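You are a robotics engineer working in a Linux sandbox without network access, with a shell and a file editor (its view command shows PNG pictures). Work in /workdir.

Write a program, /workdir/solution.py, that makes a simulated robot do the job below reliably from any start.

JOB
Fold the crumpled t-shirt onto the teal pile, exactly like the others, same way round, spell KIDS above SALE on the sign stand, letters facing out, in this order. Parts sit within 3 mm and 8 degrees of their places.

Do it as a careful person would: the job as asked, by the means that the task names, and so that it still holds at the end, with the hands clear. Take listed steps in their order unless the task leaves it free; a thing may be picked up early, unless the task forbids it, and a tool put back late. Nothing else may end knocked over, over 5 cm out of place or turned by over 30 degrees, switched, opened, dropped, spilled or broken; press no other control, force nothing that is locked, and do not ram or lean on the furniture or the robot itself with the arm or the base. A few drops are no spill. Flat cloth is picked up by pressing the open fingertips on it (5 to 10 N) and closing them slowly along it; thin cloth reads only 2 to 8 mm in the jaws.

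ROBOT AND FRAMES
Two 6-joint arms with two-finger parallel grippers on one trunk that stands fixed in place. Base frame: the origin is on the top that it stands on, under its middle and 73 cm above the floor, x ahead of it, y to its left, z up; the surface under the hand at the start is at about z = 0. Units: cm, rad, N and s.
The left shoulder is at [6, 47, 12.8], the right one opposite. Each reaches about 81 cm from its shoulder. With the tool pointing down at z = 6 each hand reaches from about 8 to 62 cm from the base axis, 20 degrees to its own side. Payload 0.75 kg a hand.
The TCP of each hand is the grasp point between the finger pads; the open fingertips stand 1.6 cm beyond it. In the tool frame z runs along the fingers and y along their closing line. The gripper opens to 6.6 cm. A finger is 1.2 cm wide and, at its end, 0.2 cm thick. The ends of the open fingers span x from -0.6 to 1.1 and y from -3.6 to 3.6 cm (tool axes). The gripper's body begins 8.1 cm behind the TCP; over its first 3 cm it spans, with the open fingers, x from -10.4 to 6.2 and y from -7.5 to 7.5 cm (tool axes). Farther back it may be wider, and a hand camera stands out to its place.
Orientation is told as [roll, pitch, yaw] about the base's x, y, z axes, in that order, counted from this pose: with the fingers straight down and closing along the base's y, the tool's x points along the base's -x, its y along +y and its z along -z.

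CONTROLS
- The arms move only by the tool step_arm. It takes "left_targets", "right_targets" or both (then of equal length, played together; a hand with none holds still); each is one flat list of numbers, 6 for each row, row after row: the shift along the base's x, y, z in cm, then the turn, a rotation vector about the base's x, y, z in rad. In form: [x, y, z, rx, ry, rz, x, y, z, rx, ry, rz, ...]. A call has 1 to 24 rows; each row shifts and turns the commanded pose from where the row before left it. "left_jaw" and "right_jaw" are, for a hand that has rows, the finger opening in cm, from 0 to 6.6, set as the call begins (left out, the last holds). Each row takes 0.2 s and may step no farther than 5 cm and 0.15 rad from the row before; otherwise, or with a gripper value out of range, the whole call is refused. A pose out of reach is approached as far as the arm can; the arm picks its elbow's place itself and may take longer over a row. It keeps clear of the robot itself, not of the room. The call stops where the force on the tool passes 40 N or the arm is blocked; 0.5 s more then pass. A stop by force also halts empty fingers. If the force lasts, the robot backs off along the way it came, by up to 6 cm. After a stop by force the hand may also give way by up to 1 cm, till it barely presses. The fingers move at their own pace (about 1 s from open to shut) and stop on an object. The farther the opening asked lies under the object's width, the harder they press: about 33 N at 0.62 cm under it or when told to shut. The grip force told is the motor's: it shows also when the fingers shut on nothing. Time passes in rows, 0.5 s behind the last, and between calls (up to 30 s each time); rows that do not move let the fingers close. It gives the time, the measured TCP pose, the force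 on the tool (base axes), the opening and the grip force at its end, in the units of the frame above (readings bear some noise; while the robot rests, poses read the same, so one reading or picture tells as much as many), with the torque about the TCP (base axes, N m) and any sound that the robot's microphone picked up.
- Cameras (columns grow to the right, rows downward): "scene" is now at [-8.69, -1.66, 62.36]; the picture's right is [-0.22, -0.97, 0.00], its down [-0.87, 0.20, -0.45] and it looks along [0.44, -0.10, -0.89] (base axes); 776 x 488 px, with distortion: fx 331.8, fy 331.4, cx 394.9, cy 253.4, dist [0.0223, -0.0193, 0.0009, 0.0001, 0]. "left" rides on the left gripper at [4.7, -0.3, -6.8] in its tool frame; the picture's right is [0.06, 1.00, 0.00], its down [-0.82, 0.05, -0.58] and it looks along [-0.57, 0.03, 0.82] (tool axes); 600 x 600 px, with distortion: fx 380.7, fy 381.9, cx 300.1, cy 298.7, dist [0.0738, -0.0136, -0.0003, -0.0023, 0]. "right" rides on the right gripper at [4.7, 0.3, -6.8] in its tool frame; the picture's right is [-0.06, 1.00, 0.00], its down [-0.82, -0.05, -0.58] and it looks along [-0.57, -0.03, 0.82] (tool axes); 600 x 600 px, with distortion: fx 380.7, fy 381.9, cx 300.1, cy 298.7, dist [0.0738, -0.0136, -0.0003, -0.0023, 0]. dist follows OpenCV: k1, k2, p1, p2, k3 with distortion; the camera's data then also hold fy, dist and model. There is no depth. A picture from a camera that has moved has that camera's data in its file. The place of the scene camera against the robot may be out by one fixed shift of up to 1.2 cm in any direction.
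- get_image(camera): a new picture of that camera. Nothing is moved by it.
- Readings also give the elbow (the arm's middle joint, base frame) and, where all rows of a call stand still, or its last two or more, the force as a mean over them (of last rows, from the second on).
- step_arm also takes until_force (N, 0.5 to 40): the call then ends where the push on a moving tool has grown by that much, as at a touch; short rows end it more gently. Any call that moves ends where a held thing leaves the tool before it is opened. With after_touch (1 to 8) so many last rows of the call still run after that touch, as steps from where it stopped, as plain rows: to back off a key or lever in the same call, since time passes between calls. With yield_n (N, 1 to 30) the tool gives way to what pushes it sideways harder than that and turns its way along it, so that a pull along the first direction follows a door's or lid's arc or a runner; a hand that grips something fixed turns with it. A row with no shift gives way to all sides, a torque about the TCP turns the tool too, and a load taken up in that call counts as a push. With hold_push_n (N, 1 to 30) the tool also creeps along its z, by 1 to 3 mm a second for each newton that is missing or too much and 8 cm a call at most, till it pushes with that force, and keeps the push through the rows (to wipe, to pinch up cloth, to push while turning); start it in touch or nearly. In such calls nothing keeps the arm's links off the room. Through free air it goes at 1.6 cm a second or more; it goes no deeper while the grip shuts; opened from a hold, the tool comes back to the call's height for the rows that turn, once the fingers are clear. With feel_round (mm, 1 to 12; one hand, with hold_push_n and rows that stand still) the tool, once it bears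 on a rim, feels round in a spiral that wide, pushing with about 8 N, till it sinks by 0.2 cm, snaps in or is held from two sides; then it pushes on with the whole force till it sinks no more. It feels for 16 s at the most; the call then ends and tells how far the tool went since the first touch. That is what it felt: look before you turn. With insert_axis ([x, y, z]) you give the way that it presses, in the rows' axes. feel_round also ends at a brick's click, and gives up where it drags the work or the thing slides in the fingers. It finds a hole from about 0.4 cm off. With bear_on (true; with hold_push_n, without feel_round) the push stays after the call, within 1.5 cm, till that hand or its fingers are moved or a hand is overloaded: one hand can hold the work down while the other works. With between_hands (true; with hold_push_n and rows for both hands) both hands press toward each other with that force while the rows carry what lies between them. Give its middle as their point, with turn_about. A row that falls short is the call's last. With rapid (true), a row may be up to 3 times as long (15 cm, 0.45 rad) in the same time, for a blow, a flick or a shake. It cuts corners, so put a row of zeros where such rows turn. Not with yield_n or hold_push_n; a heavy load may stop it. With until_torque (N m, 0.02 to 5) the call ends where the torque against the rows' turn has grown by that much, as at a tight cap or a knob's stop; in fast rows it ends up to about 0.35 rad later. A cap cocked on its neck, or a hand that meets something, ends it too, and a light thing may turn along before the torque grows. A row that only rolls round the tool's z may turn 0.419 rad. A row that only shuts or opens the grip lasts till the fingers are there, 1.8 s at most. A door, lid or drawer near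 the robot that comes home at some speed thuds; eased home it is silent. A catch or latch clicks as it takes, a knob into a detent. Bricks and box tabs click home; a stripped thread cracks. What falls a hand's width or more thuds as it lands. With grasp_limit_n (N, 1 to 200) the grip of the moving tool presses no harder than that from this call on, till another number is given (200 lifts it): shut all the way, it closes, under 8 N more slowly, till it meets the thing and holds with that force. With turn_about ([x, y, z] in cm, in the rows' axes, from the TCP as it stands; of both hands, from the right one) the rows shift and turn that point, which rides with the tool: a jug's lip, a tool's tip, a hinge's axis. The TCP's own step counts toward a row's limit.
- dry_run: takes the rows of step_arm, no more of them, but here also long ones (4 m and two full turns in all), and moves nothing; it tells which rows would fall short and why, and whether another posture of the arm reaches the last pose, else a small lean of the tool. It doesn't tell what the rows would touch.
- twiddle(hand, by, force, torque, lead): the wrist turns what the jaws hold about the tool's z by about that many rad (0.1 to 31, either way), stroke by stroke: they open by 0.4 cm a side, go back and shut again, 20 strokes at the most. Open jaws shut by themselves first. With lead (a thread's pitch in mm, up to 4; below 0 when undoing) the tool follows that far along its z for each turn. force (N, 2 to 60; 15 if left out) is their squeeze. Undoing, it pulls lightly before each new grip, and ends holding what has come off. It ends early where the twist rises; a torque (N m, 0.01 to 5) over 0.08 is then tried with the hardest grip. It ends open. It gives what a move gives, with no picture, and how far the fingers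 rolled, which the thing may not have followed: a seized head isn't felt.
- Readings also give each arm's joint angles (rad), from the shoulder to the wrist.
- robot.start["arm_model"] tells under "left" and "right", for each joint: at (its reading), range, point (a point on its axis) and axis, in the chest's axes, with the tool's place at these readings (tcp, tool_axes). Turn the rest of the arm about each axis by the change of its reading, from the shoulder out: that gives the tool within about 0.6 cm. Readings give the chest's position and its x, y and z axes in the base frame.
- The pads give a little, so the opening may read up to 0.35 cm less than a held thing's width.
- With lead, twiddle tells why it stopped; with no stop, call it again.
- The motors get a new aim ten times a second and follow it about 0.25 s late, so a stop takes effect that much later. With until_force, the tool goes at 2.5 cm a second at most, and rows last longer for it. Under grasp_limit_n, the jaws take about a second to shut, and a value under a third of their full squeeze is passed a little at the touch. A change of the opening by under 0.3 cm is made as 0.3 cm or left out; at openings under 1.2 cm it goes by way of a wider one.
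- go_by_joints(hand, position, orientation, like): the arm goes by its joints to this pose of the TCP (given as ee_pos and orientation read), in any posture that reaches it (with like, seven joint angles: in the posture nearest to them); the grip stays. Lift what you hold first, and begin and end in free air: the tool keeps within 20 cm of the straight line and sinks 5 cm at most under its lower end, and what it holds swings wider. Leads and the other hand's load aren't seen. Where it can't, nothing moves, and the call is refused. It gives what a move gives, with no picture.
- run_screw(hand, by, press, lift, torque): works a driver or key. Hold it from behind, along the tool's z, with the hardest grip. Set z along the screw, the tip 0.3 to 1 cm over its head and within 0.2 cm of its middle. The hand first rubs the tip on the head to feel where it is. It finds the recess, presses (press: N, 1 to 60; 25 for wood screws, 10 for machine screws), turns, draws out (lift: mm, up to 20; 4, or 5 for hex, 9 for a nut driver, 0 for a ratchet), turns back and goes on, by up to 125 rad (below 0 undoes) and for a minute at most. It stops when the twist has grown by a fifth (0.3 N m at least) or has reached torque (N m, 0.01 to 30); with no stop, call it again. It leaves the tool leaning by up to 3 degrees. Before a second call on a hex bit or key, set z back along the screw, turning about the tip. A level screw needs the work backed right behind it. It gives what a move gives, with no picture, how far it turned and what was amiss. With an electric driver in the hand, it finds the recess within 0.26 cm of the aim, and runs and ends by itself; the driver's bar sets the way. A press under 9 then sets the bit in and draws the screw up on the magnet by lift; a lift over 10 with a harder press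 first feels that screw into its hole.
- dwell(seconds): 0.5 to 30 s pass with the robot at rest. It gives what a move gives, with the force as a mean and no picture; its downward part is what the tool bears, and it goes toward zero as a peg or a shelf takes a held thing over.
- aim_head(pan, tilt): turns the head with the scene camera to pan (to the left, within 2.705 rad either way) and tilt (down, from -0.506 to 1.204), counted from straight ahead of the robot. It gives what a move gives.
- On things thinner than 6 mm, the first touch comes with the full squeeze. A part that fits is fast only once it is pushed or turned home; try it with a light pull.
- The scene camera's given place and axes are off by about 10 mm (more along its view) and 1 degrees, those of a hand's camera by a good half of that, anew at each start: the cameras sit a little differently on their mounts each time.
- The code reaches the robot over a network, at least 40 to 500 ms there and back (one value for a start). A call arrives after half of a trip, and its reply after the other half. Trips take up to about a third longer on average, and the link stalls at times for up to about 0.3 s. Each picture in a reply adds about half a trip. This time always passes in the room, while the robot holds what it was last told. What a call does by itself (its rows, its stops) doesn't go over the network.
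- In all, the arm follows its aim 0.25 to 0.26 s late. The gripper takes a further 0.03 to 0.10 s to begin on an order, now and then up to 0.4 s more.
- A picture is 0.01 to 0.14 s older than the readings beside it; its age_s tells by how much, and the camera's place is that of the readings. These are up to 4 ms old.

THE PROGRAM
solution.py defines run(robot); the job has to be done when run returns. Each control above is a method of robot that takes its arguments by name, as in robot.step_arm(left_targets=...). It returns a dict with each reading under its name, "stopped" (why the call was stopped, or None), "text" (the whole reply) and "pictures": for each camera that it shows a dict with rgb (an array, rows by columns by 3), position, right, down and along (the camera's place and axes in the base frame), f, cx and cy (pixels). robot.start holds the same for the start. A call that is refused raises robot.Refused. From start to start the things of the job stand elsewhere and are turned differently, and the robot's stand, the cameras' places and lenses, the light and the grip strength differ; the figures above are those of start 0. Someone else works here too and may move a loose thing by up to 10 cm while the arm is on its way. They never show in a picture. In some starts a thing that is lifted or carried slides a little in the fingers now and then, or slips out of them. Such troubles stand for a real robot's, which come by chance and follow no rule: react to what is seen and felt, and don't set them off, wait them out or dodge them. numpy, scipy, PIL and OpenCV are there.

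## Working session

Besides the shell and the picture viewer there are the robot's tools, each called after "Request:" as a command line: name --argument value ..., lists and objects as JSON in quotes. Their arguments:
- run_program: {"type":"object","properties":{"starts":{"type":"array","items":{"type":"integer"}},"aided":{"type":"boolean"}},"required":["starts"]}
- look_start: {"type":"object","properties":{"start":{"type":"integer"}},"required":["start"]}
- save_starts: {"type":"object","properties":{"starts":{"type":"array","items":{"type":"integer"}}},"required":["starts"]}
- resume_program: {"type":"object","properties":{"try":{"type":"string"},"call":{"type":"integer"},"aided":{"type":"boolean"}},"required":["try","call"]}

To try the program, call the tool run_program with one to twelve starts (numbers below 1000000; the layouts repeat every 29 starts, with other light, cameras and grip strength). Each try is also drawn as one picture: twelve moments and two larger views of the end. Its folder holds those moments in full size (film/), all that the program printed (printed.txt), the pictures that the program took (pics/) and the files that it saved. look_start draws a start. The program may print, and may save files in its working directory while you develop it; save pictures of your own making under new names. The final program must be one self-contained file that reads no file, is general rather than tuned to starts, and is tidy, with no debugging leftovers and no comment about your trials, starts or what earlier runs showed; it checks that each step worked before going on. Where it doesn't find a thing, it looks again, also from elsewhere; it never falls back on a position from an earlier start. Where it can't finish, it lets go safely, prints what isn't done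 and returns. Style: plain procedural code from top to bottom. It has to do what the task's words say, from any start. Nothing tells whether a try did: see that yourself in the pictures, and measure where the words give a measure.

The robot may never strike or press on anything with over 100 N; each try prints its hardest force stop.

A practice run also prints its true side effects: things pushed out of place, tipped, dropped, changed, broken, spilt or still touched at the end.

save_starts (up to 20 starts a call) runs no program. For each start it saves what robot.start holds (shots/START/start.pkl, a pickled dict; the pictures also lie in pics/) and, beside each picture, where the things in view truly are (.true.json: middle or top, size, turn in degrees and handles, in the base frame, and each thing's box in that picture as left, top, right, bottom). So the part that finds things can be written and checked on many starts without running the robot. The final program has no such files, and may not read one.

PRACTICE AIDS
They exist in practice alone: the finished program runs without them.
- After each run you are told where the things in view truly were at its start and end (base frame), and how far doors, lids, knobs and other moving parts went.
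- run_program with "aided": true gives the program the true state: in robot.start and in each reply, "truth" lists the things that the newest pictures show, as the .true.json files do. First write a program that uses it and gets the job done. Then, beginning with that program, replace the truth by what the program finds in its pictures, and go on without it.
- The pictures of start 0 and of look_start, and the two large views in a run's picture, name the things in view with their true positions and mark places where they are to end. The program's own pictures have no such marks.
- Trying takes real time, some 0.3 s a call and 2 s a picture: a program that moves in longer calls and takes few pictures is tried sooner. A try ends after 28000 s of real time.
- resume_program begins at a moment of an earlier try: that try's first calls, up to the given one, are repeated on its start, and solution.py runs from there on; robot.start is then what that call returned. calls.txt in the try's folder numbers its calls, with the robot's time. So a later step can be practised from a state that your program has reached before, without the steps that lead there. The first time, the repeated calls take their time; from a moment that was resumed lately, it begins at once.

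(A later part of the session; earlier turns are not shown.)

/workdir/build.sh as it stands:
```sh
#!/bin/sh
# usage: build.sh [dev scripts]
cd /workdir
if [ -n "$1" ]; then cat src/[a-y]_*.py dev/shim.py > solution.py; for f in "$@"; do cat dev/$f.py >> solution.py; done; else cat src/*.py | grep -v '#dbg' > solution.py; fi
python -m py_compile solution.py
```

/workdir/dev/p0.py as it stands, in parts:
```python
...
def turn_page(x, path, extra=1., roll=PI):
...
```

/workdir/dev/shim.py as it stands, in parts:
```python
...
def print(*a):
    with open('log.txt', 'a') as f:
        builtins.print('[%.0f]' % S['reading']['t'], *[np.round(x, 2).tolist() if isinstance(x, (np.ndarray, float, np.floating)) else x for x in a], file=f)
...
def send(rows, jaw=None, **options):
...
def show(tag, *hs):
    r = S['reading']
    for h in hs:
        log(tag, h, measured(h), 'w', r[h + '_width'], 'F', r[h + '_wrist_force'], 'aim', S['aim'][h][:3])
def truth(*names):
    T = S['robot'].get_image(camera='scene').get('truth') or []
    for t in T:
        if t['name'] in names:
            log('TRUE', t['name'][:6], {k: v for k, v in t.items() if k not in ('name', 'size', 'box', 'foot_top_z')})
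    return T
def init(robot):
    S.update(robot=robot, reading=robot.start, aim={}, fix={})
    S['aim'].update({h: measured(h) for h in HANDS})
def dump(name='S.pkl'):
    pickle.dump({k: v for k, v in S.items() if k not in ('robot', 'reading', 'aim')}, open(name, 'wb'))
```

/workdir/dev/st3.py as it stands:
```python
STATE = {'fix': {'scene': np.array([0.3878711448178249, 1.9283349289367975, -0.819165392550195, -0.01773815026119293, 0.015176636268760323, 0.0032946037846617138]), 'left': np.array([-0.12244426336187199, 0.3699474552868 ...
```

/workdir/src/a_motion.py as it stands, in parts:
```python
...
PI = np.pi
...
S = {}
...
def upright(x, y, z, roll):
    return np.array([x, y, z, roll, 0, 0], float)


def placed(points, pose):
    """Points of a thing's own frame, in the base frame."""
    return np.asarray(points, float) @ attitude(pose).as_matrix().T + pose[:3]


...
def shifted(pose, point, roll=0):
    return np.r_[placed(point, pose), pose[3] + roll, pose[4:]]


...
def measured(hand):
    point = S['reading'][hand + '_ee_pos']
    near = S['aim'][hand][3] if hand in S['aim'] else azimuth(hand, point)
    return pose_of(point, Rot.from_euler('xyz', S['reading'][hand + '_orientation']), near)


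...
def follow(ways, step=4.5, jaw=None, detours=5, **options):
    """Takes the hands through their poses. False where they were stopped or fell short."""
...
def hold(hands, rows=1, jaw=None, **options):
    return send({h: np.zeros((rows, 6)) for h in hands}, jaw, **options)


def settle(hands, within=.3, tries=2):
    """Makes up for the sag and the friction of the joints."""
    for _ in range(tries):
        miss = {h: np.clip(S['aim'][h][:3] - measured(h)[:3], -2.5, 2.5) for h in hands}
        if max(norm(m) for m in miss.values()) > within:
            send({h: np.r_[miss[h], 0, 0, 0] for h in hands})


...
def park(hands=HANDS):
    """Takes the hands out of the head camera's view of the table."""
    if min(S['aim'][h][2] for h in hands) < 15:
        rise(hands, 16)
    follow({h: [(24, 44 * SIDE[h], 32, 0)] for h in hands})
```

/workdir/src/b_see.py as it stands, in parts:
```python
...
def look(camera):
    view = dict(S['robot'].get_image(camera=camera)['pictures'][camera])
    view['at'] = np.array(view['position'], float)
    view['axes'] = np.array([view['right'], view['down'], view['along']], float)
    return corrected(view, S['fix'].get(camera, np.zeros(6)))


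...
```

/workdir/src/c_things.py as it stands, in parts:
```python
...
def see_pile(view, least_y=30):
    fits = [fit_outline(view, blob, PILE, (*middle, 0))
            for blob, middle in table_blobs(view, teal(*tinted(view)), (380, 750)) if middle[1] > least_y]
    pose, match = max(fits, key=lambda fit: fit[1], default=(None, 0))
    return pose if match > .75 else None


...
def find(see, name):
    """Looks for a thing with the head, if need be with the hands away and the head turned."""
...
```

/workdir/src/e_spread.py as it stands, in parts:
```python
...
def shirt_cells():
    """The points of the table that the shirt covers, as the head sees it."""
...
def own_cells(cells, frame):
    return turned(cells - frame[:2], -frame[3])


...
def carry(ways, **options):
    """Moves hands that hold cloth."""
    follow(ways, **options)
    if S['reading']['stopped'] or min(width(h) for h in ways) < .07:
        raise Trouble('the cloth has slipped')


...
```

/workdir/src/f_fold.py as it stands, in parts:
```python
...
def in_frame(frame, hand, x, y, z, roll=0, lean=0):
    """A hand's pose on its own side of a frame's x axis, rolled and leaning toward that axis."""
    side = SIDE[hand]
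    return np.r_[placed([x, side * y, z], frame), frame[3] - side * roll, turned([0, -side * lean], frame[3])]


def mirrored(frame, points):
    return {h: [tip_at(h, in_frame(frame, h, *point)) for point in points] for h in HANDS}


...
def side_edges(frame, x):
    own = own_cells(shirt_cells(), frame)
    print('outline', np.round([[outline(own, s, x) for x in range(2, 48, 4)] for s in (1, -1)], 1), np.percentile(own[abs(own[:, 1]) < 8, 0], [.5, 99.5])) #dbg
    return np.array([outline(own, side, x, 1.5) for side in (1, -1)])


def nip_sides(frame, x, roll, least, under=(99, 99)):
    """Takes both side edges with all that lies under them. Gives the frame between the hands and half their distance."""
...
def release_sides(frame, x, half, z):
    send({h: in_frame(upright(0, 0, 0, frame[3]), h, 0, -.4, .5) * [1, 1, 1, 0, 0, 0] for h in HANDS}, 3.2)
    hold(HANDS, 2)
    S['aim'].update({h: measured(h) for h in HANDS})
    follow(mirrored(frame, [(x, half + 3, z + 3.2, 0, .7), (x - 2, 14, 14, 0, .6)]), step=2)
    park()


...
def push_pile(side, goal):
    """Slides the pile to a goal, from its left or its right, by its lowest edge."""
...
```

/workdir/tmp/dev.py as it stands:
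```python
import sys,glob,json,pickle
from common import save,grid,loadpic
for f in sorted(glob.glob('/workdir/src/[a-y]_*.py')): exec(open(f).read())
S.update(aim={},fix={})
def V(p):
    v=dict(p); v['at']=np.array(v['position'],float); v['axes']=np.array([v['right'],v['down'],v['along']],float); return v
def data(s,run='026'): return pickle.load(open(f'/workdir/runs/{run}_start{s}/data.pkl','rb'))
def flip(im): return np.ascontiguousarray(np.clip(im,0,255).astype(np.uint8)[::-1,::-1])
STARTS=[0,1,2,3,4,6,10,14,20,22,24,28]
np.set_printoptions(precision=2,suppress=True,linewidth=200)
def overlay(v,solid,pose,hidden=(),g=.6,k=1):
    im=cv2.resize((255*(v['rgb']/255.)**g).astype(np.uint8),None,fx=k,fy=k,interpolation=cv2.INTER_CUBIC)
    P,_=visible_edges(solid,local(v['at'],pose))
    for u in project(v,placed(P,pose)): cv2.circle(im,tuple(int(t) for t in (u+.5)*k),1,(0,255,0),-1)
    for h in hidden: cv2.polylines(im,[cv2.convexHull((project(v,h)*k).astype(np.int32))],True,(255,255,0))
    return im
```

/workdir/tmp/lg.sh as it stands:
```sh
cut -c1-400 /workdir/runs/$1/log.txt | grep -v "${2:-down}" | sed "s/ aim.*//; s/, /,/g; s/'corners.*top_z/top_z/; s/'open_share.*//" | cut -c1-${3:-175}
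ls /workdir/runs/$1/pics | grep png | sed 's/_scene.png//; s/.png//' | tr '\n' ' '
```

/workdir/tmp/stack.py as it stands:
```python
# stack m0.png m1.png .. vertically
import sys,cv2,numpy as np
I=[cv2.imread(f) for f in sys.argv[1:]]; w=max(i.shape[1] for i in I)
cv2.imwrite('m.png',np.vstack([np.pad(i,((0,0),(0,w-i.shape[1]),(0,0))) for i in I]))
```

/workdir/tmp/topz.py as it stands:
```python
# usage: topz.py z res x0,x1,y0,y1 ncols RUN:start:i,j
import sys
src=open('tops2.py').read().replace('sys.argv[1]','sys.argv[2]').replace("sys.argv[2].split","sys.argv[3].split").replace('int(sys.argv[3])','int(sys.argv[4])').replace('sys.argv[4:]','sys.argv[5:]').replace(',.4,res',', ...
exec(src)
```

```bash
cd /workdir/tmp; sh lg.sh 039_start3 zzz; python tops2.py .12 12,62,-22,14 3 039:3:0,1,2,3 2>&1 | tail -2; cat tops2.py | head -30
```

```text
[379] outline [[9.0,9.3,9.1,9.0,8.7,8.9,8.8,8.4,8.2,8.1,7.2,0.0],[10.1,10.1,9.7,9.1,8.6,8.3,8.1,8.6,8.8,8.5,7.2,0.0]] [0.78,43.32]
[391] down left [19.53,0.87,2.45,-3.04,0.0,-0.18] w 5.04 F [-1.4,7.7,10.6]
[391] down right [21.04,-17.1,2.11,3.24,-0.04,0.18] w 4.98 F [-1.2,-1.4,0.8]
[392] nip left [19.87,-1.06,2.61,-3.04,0.01,-0.19] w 0.36 F [-1.4,4.7,4.9]
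[392] nip right [20.96,-15.31,1.98,3.25,-0.04,0.19] w 0.34 F [-2.3,-4.7,8.4]
[401] over left [54.5,3.86,4.35,0.1,0.06,-0.73] w 0.34 F [-6.9,3.6,2.4]
[401] over right [56.21,-13.39,3.99,0.1,-0.1,0.73] w 0.34 F [-6.5,-2.4,-0.1]
[409] outline [[0.0,0.0,0.0,0.0,0.0,0.0,9.6,10.3,10.5,10.1,9.4,8.8],[0.0,0.0,0.0,0.0,0.0,0.0,9.2,9.9,10.5,10.6,10.8,11.4]] [24.91,46.93]
[409] TRUE teal t {'centre': [48.9,-4.8,1.6],top_z': 4.4,'own_corners': [[58.3,-1.1,0.8],[53.8,-4.3,0.7],[48.6,-14.9,2.3],[47.5,-0.6,1.4]],'lies_open': 0.28,'neck': [57.5,-3.9
289 290 299 302 307 308           ~~~~~~~~^~
ZeroDivisionError: integer modulo by zero
# usage: tops2.py res x0,x1,y0,y1 ncols RUN:start:i,j,k ...   (corrected camera, 10 cm ticks)
import sys,glob
from dev import *
res=float(sys.argv[1]); x0,x1,y0,y1=[float(v) for v in sys.argv[2].split(',')]; n=int(sys.argv[3]); rows=[]
for a in sys.argv[4:]:
    run,s,idx=a.split(':',2); d=f'/workdir/runs/{run}_start{s}'
    fs=sorted(glob.glob(d+'/pics/*scene.png'),key=lambda f:int(f.split('/')[-1].split('_')[0]))
    num=lambda f:int(f.split('/')[-1].split('_')[0])
    fs=eval('fs['+idx+']') if ':' in idx else [f for f in fs if num(f) in eval('['+idx+']')]
    try: fix=pickle.load(open(d+'/S.pkl','rb'))['fix']['scene']
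    except FileNotFoundError: fix=np.zeros(6)
    last=-9
    for f in fs:
        skip=':' in idx and num(f)==last+1; last=num(f)
        if skip: continue
        v=corrected(V(loadpic(f[:-4])),fix); im=flip(sample(v,level_grid((x0,x1),(y0,y1),.4,res)))
        H,W=im.shape[:2]
        for x in range(-100,100,10):
            for y in range(-100,100,10): cv2.circle(im,(int(W-1-(y-y0)/res),int(H-1-(x-x0)/res)),1,(255,0,0) if y else (255,255,255),-1)
        cv2.putText(im,f'{s}:{num(f)}',(2,12),0,.45,(255,255,0)); rows.append(im)
save('m',grid(rows,min(n,len(rows))))
```

```bash
cd /workdir/tmp; python tops2.py .12 12,68,-24,14 3 039:3:289,290,299,302,307,308 2>&1 | tail -2; ls ../runs/039_start3 ../runs/039_start3/film; cat ../runs/039_start3/calls.txt | tail -22 | cut -c1-100
```

```text
../runs/039_start3:
S.pkl
calls.txt
film
film.png
log.txt
pics
printed.txt
solution.py

../runs/039_start3/film:
00_302s.png
01_319s.png
02_336s.png
03_354s.png
04_374s.png
05_379s.png
06_379s.png
07_397s.png
08_401s.png
09_409s.png
10_409s.png
11_409s.png
246 378.7 s get_image
247 378.9 s get_image
248 379.0 s get_image
249 379.2 s get_image
250 384.8 s step_arm
251 385.6 s step_arm
252 386.9 s step_arm
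253 387.9 s step_arm
254 388.8 s step_arm
255 390.6 s step_arm
256 392.2 s step_arm
257 396.6 s step_arm
258 396.8 s get_image
259 400.1 s step_arm
260 400.9 s step_arm
261 401.0 s get_image
262 402.4 s step_arm
263 403.4 s step_arm
264 405.7 s step_arm
265 408.6 s step_arm
266 408.7 s get_image
267 408.9 s get_image
```

View /workdir/tmp/m.png

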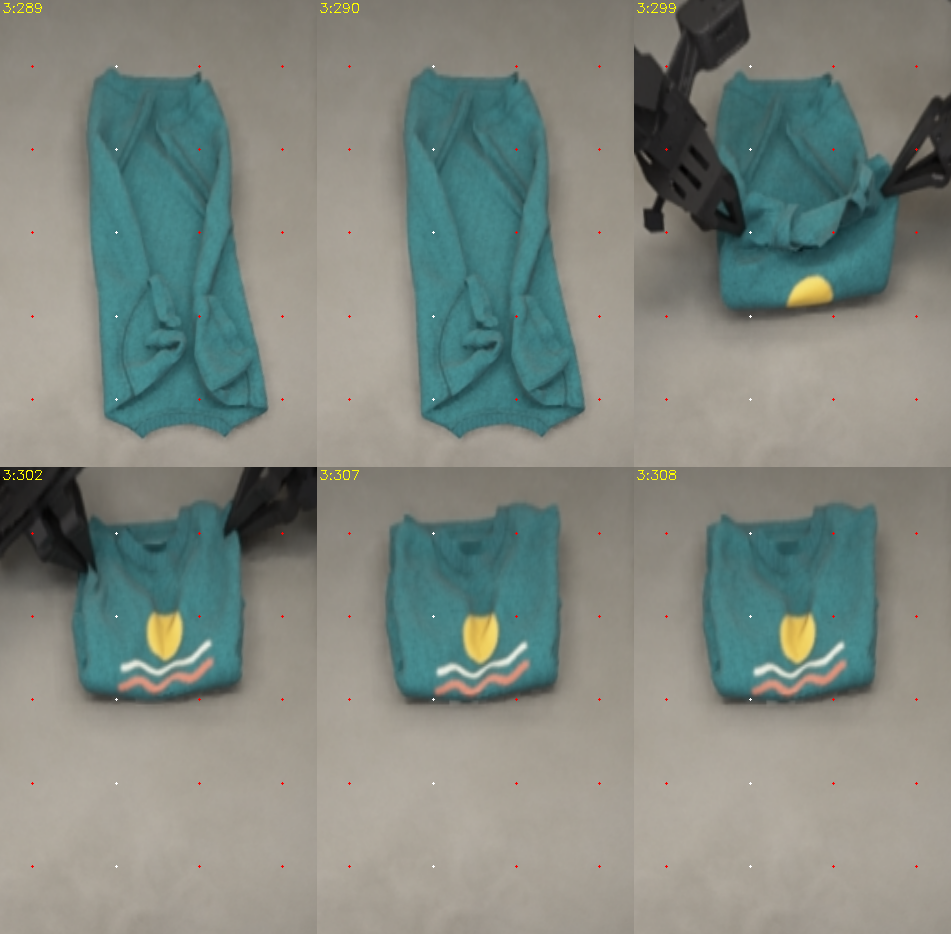

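```bash
cd /workdir; cat > dev/p1.py <<'E'

def run(robot):
    init(robot); S.update(STATE); dump()
    turn_page(4.0, [(4.6, 3, PI - .4, .5), (7, 6, PI - 1.1, .75), (12, 8, 1.4, .75), (22, 8.5, 1, .75), (-4, 7.5, .7, .75), (-1, 5, .3, .75), (0, 3.2, 0, .75)], 1.9)
E
./build.sh st3 p0 p1
```

```text
(no output)
```

Request:
resume_program --try "038_start3" --call 248

```text
start 3: the program ran to its end; ended at 409 s after 19 calls; force stops 0; side effects: none; picture: runs/040_start3/film.png
truly, at the start (base frame, cm): teal t-shirt middle [32.8, -4.9, 3.0], its own corners (two of the hem, then the upper outer ends) [[32.0, 2.2, 0.2], [32.6, -3.3, 0.1], [22.6, -8.5, 0.1], [40.3, 1.1, 0.1]], the middle of its top edge [30.1, -13.6, 0.4], 20% lying open; sign stand middle [36.2, 25.8, 2.7], turned -87.0 degrees; letter block middle [39.9, -35.4, 2.0], turned -87.0 degrees; letter block middle [33.1, -40.6, 2.0], turned -87.0 degrees; letter block middle [39.9, -45.8, 2.0], turned -99.0 degrees; letter block middle [33.1, -30.2, 2.0], turned -83.0 degrees; letter block middle [27.8, -43.1, 1.5], turned -61.0 degrees; letter block middle [39.9, -40.6, 2.0], turned -83.0 degrees; letter block middle [33.1, -35.4, 2.0], turned -99.0 degrees; letter block middle [39.9, -30.2, 2.0], turned -99.0 degrees; folded teal t-shirt middle [31.9, 46.6, 3.1], turned -88.0 degrees; folded teal t-shirt middle [32.3, 46.3, 1.0], turned -89.0 degrees; letter tray middle [36.5, -38.0, 0.6], turned -90.0 degrees; sorting tub middle [56.5, 42.0, 3.0], turned -90.0 degrees; orange shorts middle [56.7, -42.9, 3.6], its own corners (two of the hem, then the upper outer ends) [[61.5, -46.9, 0.5], [59.5, -35.9, 0.5], [61.8, -34.2, 3.0], [65.8, -47.2, 0.9]], the middle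 of its top edge [57.5, -34.4, 4.9], 19% lying open; sorting tub middle [56.5, -42.0, 3.0], turned -90.0 degrees
truly, at the end (base frame, cm): teal t-shirt middle [49.1, -4.8, 1.5], its own corners (two of the hem, then the upper outer ends) [[57.9, -2.1, 0.9], [53.6, -4.0, 0.7], [50.9, -18.0, 0.2], [47.4, 0.0, 2.4]], the middle of its top edge [59.2, -4.1, 0.8], 30% lying open; sign stand middle [10.8, 27.9, 2.7], turned -90.0 degrees; letter block middle [39.9, -35.4, 2.0], turned -87.0 degrees; letter block middle [33.1, -40.6, 2.0], turned -87.0 degrees; letter block middle [39.9, -45.8, 2.0], turned -99.0 degrees; letter block middle [33.1, -30.2, 2.0], turned -83.0 degrees; letter block middle [27.8, -43.1, 1.5], turned -61.0 degrees; letter block middle [39.9, -40.6, 2.0], turned -83.0 degrees; letter block middle [33.1, -35.4, 2.0], turned -99.0 degrees; letter block middle [39.9, -30.2, 2.0], turned -99.0 degrees; folded teal t-shirt middle [31.9, 46.6, 3.1], turned -88.0 degrees; folded teal t-shirt middle [32.3, 46.3, 1.0], turned -89.0 degrees; letter tray middle [36.5, -38.0, 0.6], turned -90.0 degrees; orange shorts middle [56.7, -42.9, 3.6], its own corners (two of the hem, then the upper outer ends) [[61.5, -46.9, 0.5], [59.5, -35.9, 0.5], [61.8, -34.2, 3.0], [65.8, -47.2, 0.9]], the middle of its top edge [57.5, -34.4, 4.9], 19% lying open; sorting tub middle [56.5, 42.0, 3.0], turned -90.0 degrees
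```

```bash
cd /workdir/tmp; sh lg.sh 040_start3 down; python tops2.py .1 25,66,-20,12 3 040:3:2: 2>&1 | tail -2
```

```text
[379] outline [[9.0,9.3,9.1,9.0,8.7,8.9,8.8,8.4,8.2,8.1,7.2,0.0],[10.1,10.1,9.7,9.1,8.6,8.3,8.1,8.6,8.8,8.5,7.2,0.0]] [0.78,43.32]
[392] nip left [19.26,-1.1,2.57,-3.04,0.01,-0.19] w 0.36 F [-1.4,5.5,4.5]
[392] nip right [20.33,-15.38,1.92,3.24,-0.04,0.19] w 0.36 F [-0.5,-4.7,7.1]
[401] over left [54.97,5.07,4.33,0.1,0.06,-0.72] w 0.34 F [-7.4,4.0,0.5]
[401] over right [57.07,-14.34,4.4,0.11,-0.1,0.72] w 0.34 F [-8.7,-4.0,0.6]
[409] outline [[0.0,0.0,0.0,0.0,0.0,0.0,10.7,10.7,10.5,10.3,10.0,9.1],[0.0,0.0,0.0,0.0,0.0,0.0,9.2,9.9,13.5,12.3,11.8,12.3]] [25.02,46.79]
290 291 300 303 308 309 
```

View /workdir/tmp/m.png

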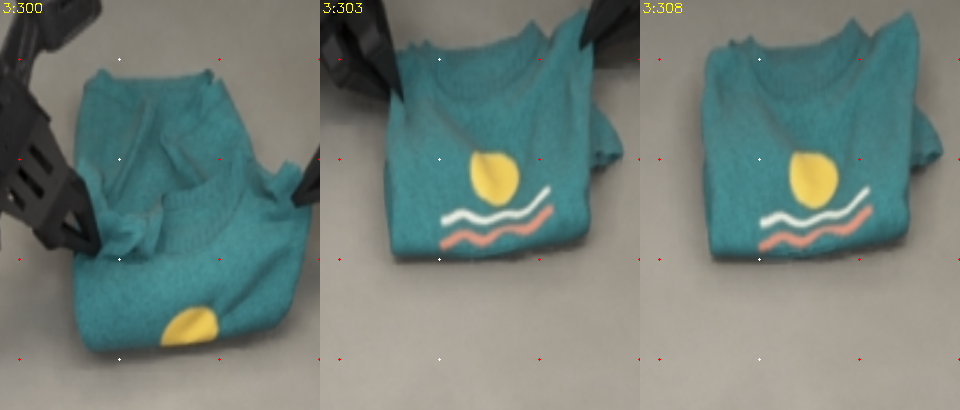

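```bash
cd /workdir; cat > dev/p0.py <<'E'

FRAME, LENGTH = upright(15.79, -8.26, 0, .1), 41.4

def turn_page(x, path, roll=PI):
    middle, half = nip_sides(FRAME, x, roll, .2)
    end = LENGTH + 3 - x
    page = [(px if px > 0 else end + px, half - 1 + extra, *rest) for px, extra, *rest in path]
    k = len(page) // 2
    carry(mirrored(middle, page[:k + 1]), step=2.5)
    look('scene')
    carry(mirrored(FRAME, page[k + 1:]), step=2.5)
    settle(HANDS, tries=1)
    show('over', *HANDS); look('scene')
    release_sides(FRAME, *page[-1][:3])
    side_edges(FRAME, 30); truth('teal t-shirt')
E
cat > dev/p1.py <<'E'

def run(robot):
    init(robot); S.update(STATE); dump()
    turn_page(4.0, [(4.6, .5, 3, PI - .4, .5), (6.5, .5, 5, PI - 1.1, .75), (11, .3, 6, 1.2, .75), (24, 0, 6, .7, .75), (-4, 0, 5.5, .5, .75), (-1, .3, 4.5, .2, .75), (0, 1.4, 3.2, 0, .75)])
E
./build.sh st3 p0 p1
```

```text
(no output)
```

Request:
resume_program --try "038_start3" --call 248

```text
start 3: the program ran to its end; ended at 409 s after 19 calls; force stops 0; side effects: none; picture: runs/041_start3/film.png
truly, at the start (base frame, cm): teal t-shirt middle [32.8, -4.9, 3.0], its own corners (two of the hem, then the upper outer ends) [[32.0, 2.2, 0.2], [32.6, -3.3, 0.1], [22.6, -8.5, 0.1], [40.3, 1.1, 0.1]], the middle of its top edge [30.1, -13.6, 0.4], 20% lying open; sign stand middle [36.2, 25.8, 2.7], turned -87.0 degrees; letter block middle [39.9, -35.4, 2.0], turned -87.0 degrees; letter block middle [33.1, -40.6, 2.0], turned -87.0 degrees; letter block middle [39.9, -45.8, 2.0], turned -99.0 degrees; letter block middle [33.1, -30.2, 2.0], turned -83.0 degrees; letter block middle [27.8, -43.1, 1.5], turned -61.0 degrees; letter block middle [39.9, -40.6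, 2.0], turned -83.0 degrees; letter block middle [33.1, -35.4, 2.0], turned -99.0 degrees; letter block middle [39.9, -30.2, 2.0], turned -99.0 degrees; folded teal t-shirt middle [31.9, 46.6, 3.1], turned -88.0 degrees; folded teal t-shirt middle [32.3, 46.3, 1.0], turned -89.0 degrees; letter tray middle [36.5, -38.0, 0.6], turned -90.0 degrees; sorting tub middle [56.5, 42.0, 3.0], turned -90.0 degrees; orange shorts middle [56.7, -42.9, 3.6], its own corners (two of the hem, then the upper outer ends) [[61.5, -46.9, 0.5], [59.5, -35.9, 0.5], [61.8, -34.2, 3.0], [65.8, -47.2, 0.9]], the middle of its top edge [57.5, -34.4, 4.9], 19% lying open; sorting tub middle [56.5, -42.0, 3.0], turned -90.0 degrees
truly, at the end (base frame, cm): teal t-shirt middle [50.8, -3.5, 1.5], its own corners (two of the hem, then the upper outer ends) [[61.9, 1.1, 0.9], [58.3, -3.7, 1.7], [48.6, -10.2, 1.1], [47.9, -1.0, 1.5]], the middle of its top edge [55.8, -3.0, 0.5], 30% lying open; sign stand middle [10.8, 27.9, 2.7], turned -90.0 degrees; letter block middle [39.9, -35.4, 2.0], turned -87.0 degrees; letter block middle [33.1, -40.6, 2.0], turned -87.0 degrees; letter block middle [39.9, -45.8, 2.0], turned -99.0 degrees; letter block middle [33.1, -30.2, 2.0], turned -83.0 degrees; letter block middle [27.8, -43.1, 1.5], turned -61.0 degrees; letter block middle [39.9, -40.6, 2.0], turned -83.0 degrees; letter block middle [33.1, -35.4, 2.0], turned -99.0 degrees; letter block middle [39.9, -30.2, 2.0], turned -99.0 degrees; folded teal t-shirt middle [31.9, 46.6, 3.1], turned -88.0 degrees; folded teal t-shirt middle [32.3, 46.3, 1.0], turned -89.0 degrees; letter tray middle [36.5, -38.0, 0.6], turned -90.0 degrees; orange shorts middle [56.7, -42.9, 3.6], its own corners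 (two of the hem, then the upper outer ends) [[61.5, -46.9, 0.5], [59.5, -35.9, 0.5], [61.8, -34.2, 3.0], [65.8, -47.2, 0.9]], the middle of its top edge [57.5, -34.4, 4.9], 19% lying open; sorting tub middle [56.5, 42.0, 3.0], turned -90.0 degrees; sorting tub middle [56.5, -42.0, 3.0], turned -90.0 degrees
```

```bash
cd /workdir/tmp; sh lg.sh 041_start3 down; python tops2.py .1 25,66,-20,12 3 041:3:2: 2>&1 | tail -2
```

```text
[379] outline [[9.0,9.3,9.1,9.0,8.7,8.9,8.8,8.4,8.2,8.1,7.2,0.0],[10.1,10.1,9.7,9.1,8.6,8.3,8.1,8.6,8.8,8.5,7.2,0.0]] [0.78,43.32]
[392] nip left [19.33,-1.14,2.57,-3.04,0.0,-0.19] w 0.36 F [-1.5,5.5,4.5]
[392] nip right [20.29,-15.37,1.88,3.24,-0.04,0.19] w 0.34 F [-1.4,-4.6,8.3]
[401] over left [54.96,4.98,4.32,0.09,0.06,-0.72] w 0.34 F [-7.4,3.8,1.0]
[401] over right [56.83,-13.5,4.11,0.1,-0.1,0.73] w 0.31 F [-7.6,-3.7,0.3]
[409] outline [[0.0,0.0,0.0,0.0,0.0,0.0,5.1,10.5,11.3,12.0,12.0,11.3],[0.0,0.0,0.0,0.0,0.0,0.0,0.0,8.4,9.5,9.6,9.8,10.0]] [27.28,50.54]
290 291 300 303 308 309 
```

View /workdir/tmp/m.png

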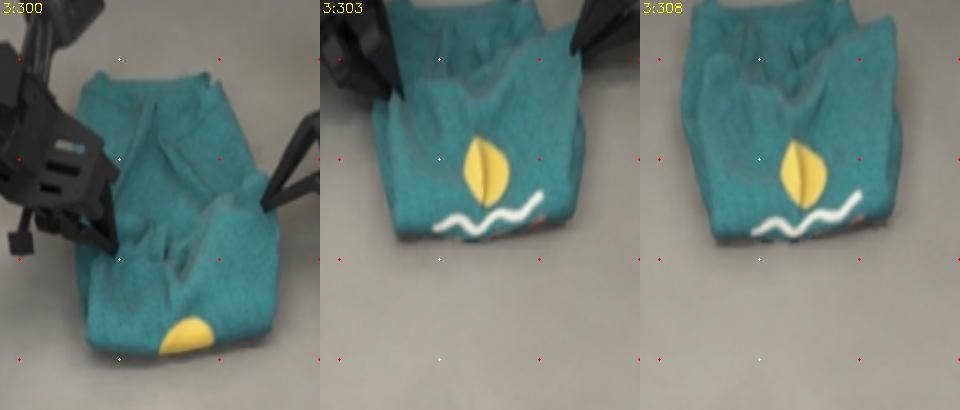

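```bash
cd /workdir
cat > dev/p2.py <<'E'

FRAME, LENGTH = upright(15.79, -8.26, 0, .1), 41.4

def run(robot):
    init(robot); S.update(STATE); dump()
    x, end = LENGTH - 2.4, 5.2
    middle, half = nip_sides(FRAME, x, 0, .2)
    page = [(x + (end - x) * along, half + .6, z, roll, lean)
            for along, z, roll, lean in ((.03, 3.5, .3, .5), (.14, 9, .9, .75), (.3, 13, 1.3, .75), (.5, 15, PI / 2, .75), (.72, 12.5, 1.9, .75), (.9, 7.5, PI - .7, .65), (1, 3.2, PI - .2, .4))]
    carry(mirrored(middle, page[:4]), step=2.5)
    look('scene')
    carry(mirrored(shifted(FRAME, [0, -.2, 0]), page[4:]), step=2.5)
    settle(HANDS, tries=1)
    show('over', *HANDS); look('scene')
    send({h: in_frame(upright(0, 0, 0, FRAME[3]), h, 0, -.4, .5) * [1, 1, 1, 0, 0, 0] for h in HANDS}, 3.2)
    hold(HANDS, 2)
    S['aim'].update({h: measured(h) for h in HANDS})
    follow(mirrored(FRAME, [(end, half + 2.5, 7, PI - .2, .4), (end + 5, 14, 14, PI - .6, .4)]), step=2)
    park()
    side_edges(FRAME, 30); truth('teal t-shirt')
E
./build.sh st3 p2
```

```text
(no output)
```

Request:
resume_program --try "038_start3" --call 248

```text
start 3: the program ran to its end; ended at 407 s after 18 calls; force stops 0; side effects: none; picture: runs/042_start3/film.png
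truly, at the start (base frame, cm): teal t-shirt middle [32.8, -4.9, 3.0], its own corners (two of the hem, then the upper outer ends) [[32.0, 2.2, 0.2], [32.6, -3.3, 0.1], [22.6, -8.5, 0.1], [40.3, 1.1, 0.1]], the middle of its top edge [30.1, -13.6, 0.4], 20% lying open; sign stand middle [36.2, 25.8, 2.7], turned -87.0 degrees; letter block middle [39.9, -35.4, 2.0], turned -87.0 degrees; letter block middle [33.1, -40.6, 2.0], turned -87.0 degrees; letter block middle [39.9, -45.8, 2.0], turned -99.0 degrees; letter block middle [33.1, -30.2, 2.0], turned -83.0 degrees; letter block middle [27.8, -43.1, 1.5], turned -61.0 degrees; letter block middle [39.9, -40.6, 2.0], turned -83.0 degrees; letter block middle [33.1, -35.4, 2.0], turned -99.0 degrees; letter block middle [39.9, -30.2, 2.0], turned -99.0 degrees; folded teal t-shirt middle [31.9, 46.6, 3.1], turned -88.0 degrees; folded teal t-shirt middle [32.3, 46.3, 1.0], turned -89.0 degrees; letter tray middle [36.5, -38.0, 0.6], turned -90.0 degrees; sorting tub middle [56.5, 42.0, 3.0], turned -90.0 degrees; orange shorts middle [56.7, -42.9, 3.6], its own corners (two of the hem, then the upper outer ends) [[61.5, -46.9, 0.5], [59.5, -35.9, 0.5], [61.8, -34.2, 3.0], [65.8, -47.2, 0.9]], the middle of its top edge [57.5, -34.4, 4.9], 19% lying open; sorting tub middle [56.5, -42.0, 3.0], turned -90.0 degrees
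truly, at the end (base frame, cm): teal t-shirt middle [27.8, -6.5, 1.5], its own corners (two of the hem, then the upper outer ends) [[19.1, -0.8, 1.2], [27.7, -15.4, 1.9], [22.3, -14.7, 1.3], [26.3, -5.2, 1.8]], the middle of its top edge [16.7, -7.4, 0.2], 29% lying open; sign stand middle [10.8, 27.9, 2.7], turned -90.0 degrees; letter block middle [39.9, -35.4, 2.0], turned -87.0 degrees; letter block middle [33.1, -40.6, 2.0], turned -87.0 degrees; letter block middle [39.9, -45.8, 2.0], turned -99.0 degrees; letter block middle [33.1, -30.2, 2.0], turned -83.0 degrees; letter block middle [27.8, -43.1, 1.5], turned -61.0 degrees; letter block middle [39.9, -40.6, 2.0], turned -83.0 degrees; letter block middle [33.1, -35.4, 2.0], turned -99.0 degrees; letter block middle [39.9, -30.2, 2.0], turned -99.0 degrees; folded teal t-shirt middle [31.9, 46.6, 3.1], turned -88.0 degrees; folded teal t-shirt middle [32.3, 46.3, 1.0], turned -89.0 degrees; letter tray middle [36.5, -38.0, 0.6], turned -90.0 degrees; orange shorts middle [56.7, -42.9, 3.6], its own corners (two of the hem, then the upper outer ends) [[61.5, -46.9, 0.5], [59.5, -35.9, 0.5], [61.8, -34.2, 3.0], [65.8, -47.2, 0.9]], the middle of its top edge [57.5, -34.4, 4.9], 19% lying open; sorting tub middle [56.5, -42.0, 3.0], turned -90.0 degrees; sorting tub middle [56.5, 42.0, 3.0], turned -90.0 degrees
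```

```bash
cd /workdir/tmp; sh lg.sh 042_start3 down; python tops2.py .1 12,53,-24,8 3 042:3:2: 2>&1 | tail -2
```

```text
[379] outline [[9.0,9.3,9.1,9.0,8.7,8.9,8.8,8.4,8.2,8.1,7.2,0.0],[10.1,10.1,9.7,9.1,8.6,8.3,8.1,8.6,8.8,8.5,7.2,0.0]] [0.78,43.32]
[389] nip left [53.42,1.14,2.47,0.11,0.48,-0.15] w 0.34 F [-6.3,8.4,4.0]
[389] nip right [55.39,-10.68,1.9,0.09,0.09,0.2] w 0.25 F [-8.5,-8.4,3.7]
[397] over left [20.23,-0.39,4.88,-2.84,0.03,-0.38] w 0.34 F [-0.5,-2.5,1.6]
[397] over right [21.9,-15.44,5.02,3.06,-0.06,0.39] w 0.22 F [0.5,0.3,1.2]
[407] outline [[8.5,9.5,10.3,10.5,10.1,9.5,0.0,0.0,0.0,0.0,0.0,0.0],[9.8,9.9,10.1,10.5,9.3,8.9,0.0,0.0,0.0,0.0,0.0,0.0]] [0.85,23.94]
290 291 299 302 307 308 
```

View /workdir/tmp/m.png

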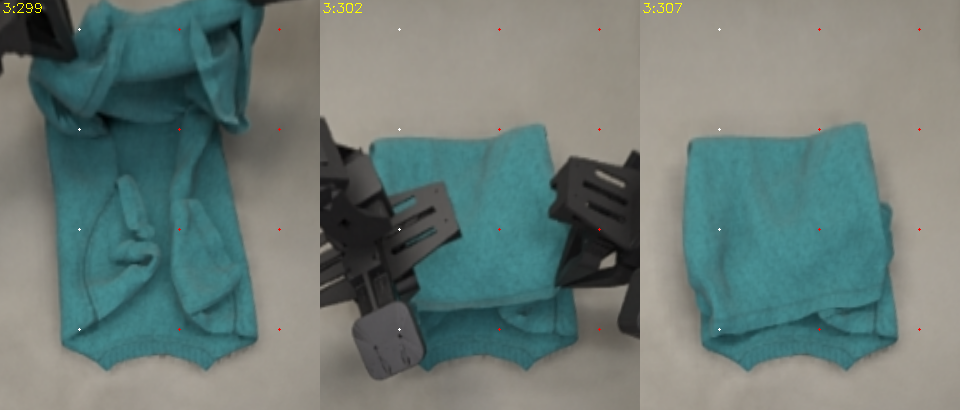

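```bash
cd /workdir; tail -3 runs/042_start3/calls.txt
cat > dev/p3.py <<'E'

FRAME, LENGTH = upright(15.79, -8.26, 0, .1), 41.4

def run(robot):
    init(robot); S.update(STATE); dump()
    frame = FRAME
    push_pile(1, upright(min(S['pile'][0], 32), placed([12, 0, 0], frame)[1] + 24, 0, 0))
    S['pile'] = find(lambda view: see_pile(view, 10), 'the pile')
    print('pile', S['pile']); truth('folded teal t-shirt')
    own = own_cells(shirt_cells(), frame)
    fold = np.percentile(own[abs(own[:, 1]) < 8, 0], 99.5) - .7
    x = 6.6
    middle, half = nip_sides(frame, x, PI, .4)
    half += .7
    radius, start = fold - x, -fold / 2 + .5
    lift = [(fold - radius * np.cos(t), half, .6 + radius * np.sin(t), PI - t, min(.8, .1 + t)) for t in np.arange(1, 5) * PI / 8]
    carry(mirrored(middle, lift + [(fold, half, radius + 7.5, PI / 2, 1)]), step=2.5)
    carry(mirrored(S['pile'], [(start + .5, half, radius + 7.5, PI / 2, 1)]), step=2.5)
    settle(HANDS, tries=1)
    show('hang', *HANDS); look('scene'); truth('teal t-shirt')
    lay = [(start + radius * along, half, 6.6 + (radius - 2.5) * up, roll, lean)
           for along, up, roll, lean in ((.03, 1.02, PI / 2, 1), (.36, .88, 1.2, .9), (.64, .68, .8, .9), (.86, .4, .4, .9), (1, 0, 0, .7))]
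    carry(mirrored(S['pile'], lay), step=2)
    settle(HANDS, tries=1)
    show('laid', *HANDS); look('scene')
    release_sides(S['pile'], start + radius, half, 6.6)
    truth('teal t-shirt', 'folded teal t-shirt')
E
./build.sh st3 p3
```

```text
264 406.8 s step_arm
265 406.9 s get_image
266 407.1 s get_image
```

Request:
resume_program --try "042_start3" --call 266

```text
start 3: the program ran to its end; ended at 460 s after 33 calls; force stops 0; side effects: sale tee pile was pushed out of place; picture: runs/043_start3/film.png
truly, at the start (base frame, cm): teal t-shirt middle [32.8, -4.9, 3.0], its own corners (two of the hem, then the upper outer ends) [[32.0, 2.2, 0.2], [32.6, -3.3, 0.1], [22.6, -8.5, 0.1], [40.3, 1.1, 0.1]], the middle of its top edge [30.1, -13.6, 0.4], 20% lying open; sign stand middle [36.2, 25.8, 2.7], turned -87.0 degrees; letter block middle [39.9, -35.4, 2.0], turned -87.0 degrees; letter block middle [33.1, -40.6, 2.0], turned -87.0 degrees; letter block middle [39.9, -45.8, 2.0], turned -99.0 degrees; letter block middle [33.1, -30.2, 2.0], turned -83.0 degrees; letter block middle [27.8, -43.1, 1.5], turned -61.0 degrees; letter block middle [39.9, -40.6, 2.0], turned -83.0 degrees; letter block middle [33.1, -35.4, 2.0], turned -99.0 degrees; letter block middle [39.9, -30.2, 2.0], turned -99.0 degrees; folded teal t-shirt middle [31.9, 46.6, 3.1], turned -88.0 degrees; folded teal t-shirt middle [32.3, 46.3, 1.0], turned -89.0 degrees; letter tray middle [36.5, -38.0, 0.6], turned -90.0 degrees; sorting tub middle [56.5, 42.0, 3.0], turned -90.0 degrees; orange shorts middle [56.7, -42.9, 3.6], its own corners (two of the hem, then the upper outer ends) [[61.5, -46.9, 0.5], [59.5, -35.9, 0.5], [61.8, -34.2, 3.0],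 [65.8, -47.2, 0.9]], the middle of its top edge [57.5, -34.4, 4.9], 19% lying open; sorting tub middle [56.5, -42.0, 3.0], turned -90.0 degrees
truly, at the end (base frame, cm): teal t-shirt middle [33.3, 17.3, 6.1], its own corners (two of the hem, then the upper outer ends) [[39.9, 23.2, 5.1], [34.0, 7.8, 6.9], [39.1, 9.6, 5.4], [33.2, 19.1, 6.1]], the middle of its top edge [39.9, 17.4, 5.9], 23% lying open; sign stand middle [10.8, 27.9, 2.7], turned -90.0 degrees; letter block middle [39.9, -35.4, 2.0], turned -87.0 degrees; letter block middle [33.1, -40.6, 2.0], turned -87.0 degrees; letter block middle [39.9, -45.8, 2.0], turned -99.0 degrees; letter block middle [33.1, -30.2, 2.0], turned -83.0 degrees; letter block middle [27.8, -43.1, 1.5], turned -61.0 degrees; letter block middle [39.9, -40.6, 2.0], turned -83.0 degrees; letter block middle [33.1, -35.4, 2.0], turned -99.0 degrees; letter block middle [39.9, -30.2, 2.0], turned -99.0 degrees; letter tray middle [36.5, -38.0, 0.6], turned -90.0 degrees; folded teal t-shirt middle [31.8, 17.5, 3.1], turned -89.0 degrees; folded teal t-shirt middle [31.8, 17.2, 1.0], turned -91.0 degrees; orange shorts middle [56.7, -42.9, 3.6], its own corners (two of the hem, then the upper outer ends) [[61.5, -46.9, 0.5], [59.5, -35.9, 0.5], [61.8, -34.2, 3.0], [65.8, -47.2, 0.9]], the middle of its top edge [57.5, -34.4, 4.9], 19% lying open; sorting tub middle [56.5, 42.0, 3.0], turned -90.0 degrees
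```

```bash
cd /workdir/tmp; sh lg.sh 043_start3 down; cat raw.py | head -5
```

```text
[420] pushed left [32.91,28.65,2.48,1.64,0.01,-0.42] w 6.55 F [-5.1,16.6,14.4]
[426] pile [32.34,16.44,0.0,0.07,0.0,0.0]
[426] outline [[8.5,9.5,10.3,10.5,10.1,9.5,0.0,0.0,0.0,0.0,0.0,0.0],[9.8,9.9,10.1,10.3,9.3,8.9,0.0,0.0,0.0,0.0,0.0,0.0]] [0.85,23.94]
[440] nip left [21.77,-0.44,2.75,-3.03,0.0,-0.2] w 0.62 F [-2.6,5.4,6.4]
[440] nip right [23.03,-14.83,2.08,3.24,-0.05,0.2] w 0.56 F [-1.2,-3.9,4.6]
[448] hang left [20.94,25.69,24.98,-1.52,0.05,-1.0] w 0.56 F [2.6,-7.0,1.6]
[448] hang right [22.06,6.05,25.02,1.66,-0.08,0.97] w 0.53 F [-3.8,0.2,-2.4]
[452] laid left [37.06,26.18,7.7,0.04,0.03,-0.7] w 0.56 F [-3.3,-2.9,0.9]
[452] laid right [38.31,7.55,8.02,0.09,-0.07,0.69] w 0.53 F [0.4,5.1,0.7]
310 320 321 322 323 334 335 338 343 # usage: raw.py scale ncols x0,x1,y0,y1 RUN:start:i,j,k
import sys,glob
from dev import *
k=float(sys.argv[1]); n=int(sys.argv[2]); x0,x1,y0,y1=[int(v) for v in sys.argv[3].split(',')]; rows=[]
for a in sys.argv[4:]:
```

```bash
cd /workdir/tmp; python raw.py 2.5 3 230,420,130,330 043:3:334,338,343; cp m.png m0.png; python topz.py 6 .08 14,50,2,33 2 043:3:338,343; cp m.png m1.png; python stack.py m0.png m1.png; ls ../runs/043_start3/film
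```

```text
00_379s.png
01_400s.png
02_407s.png
03_426s.png
04_427s.png
05_427s.png
06_427s.png
07_448s.png
08_448s.png
09_453s.png
10_460s.png
11_460s.png
```

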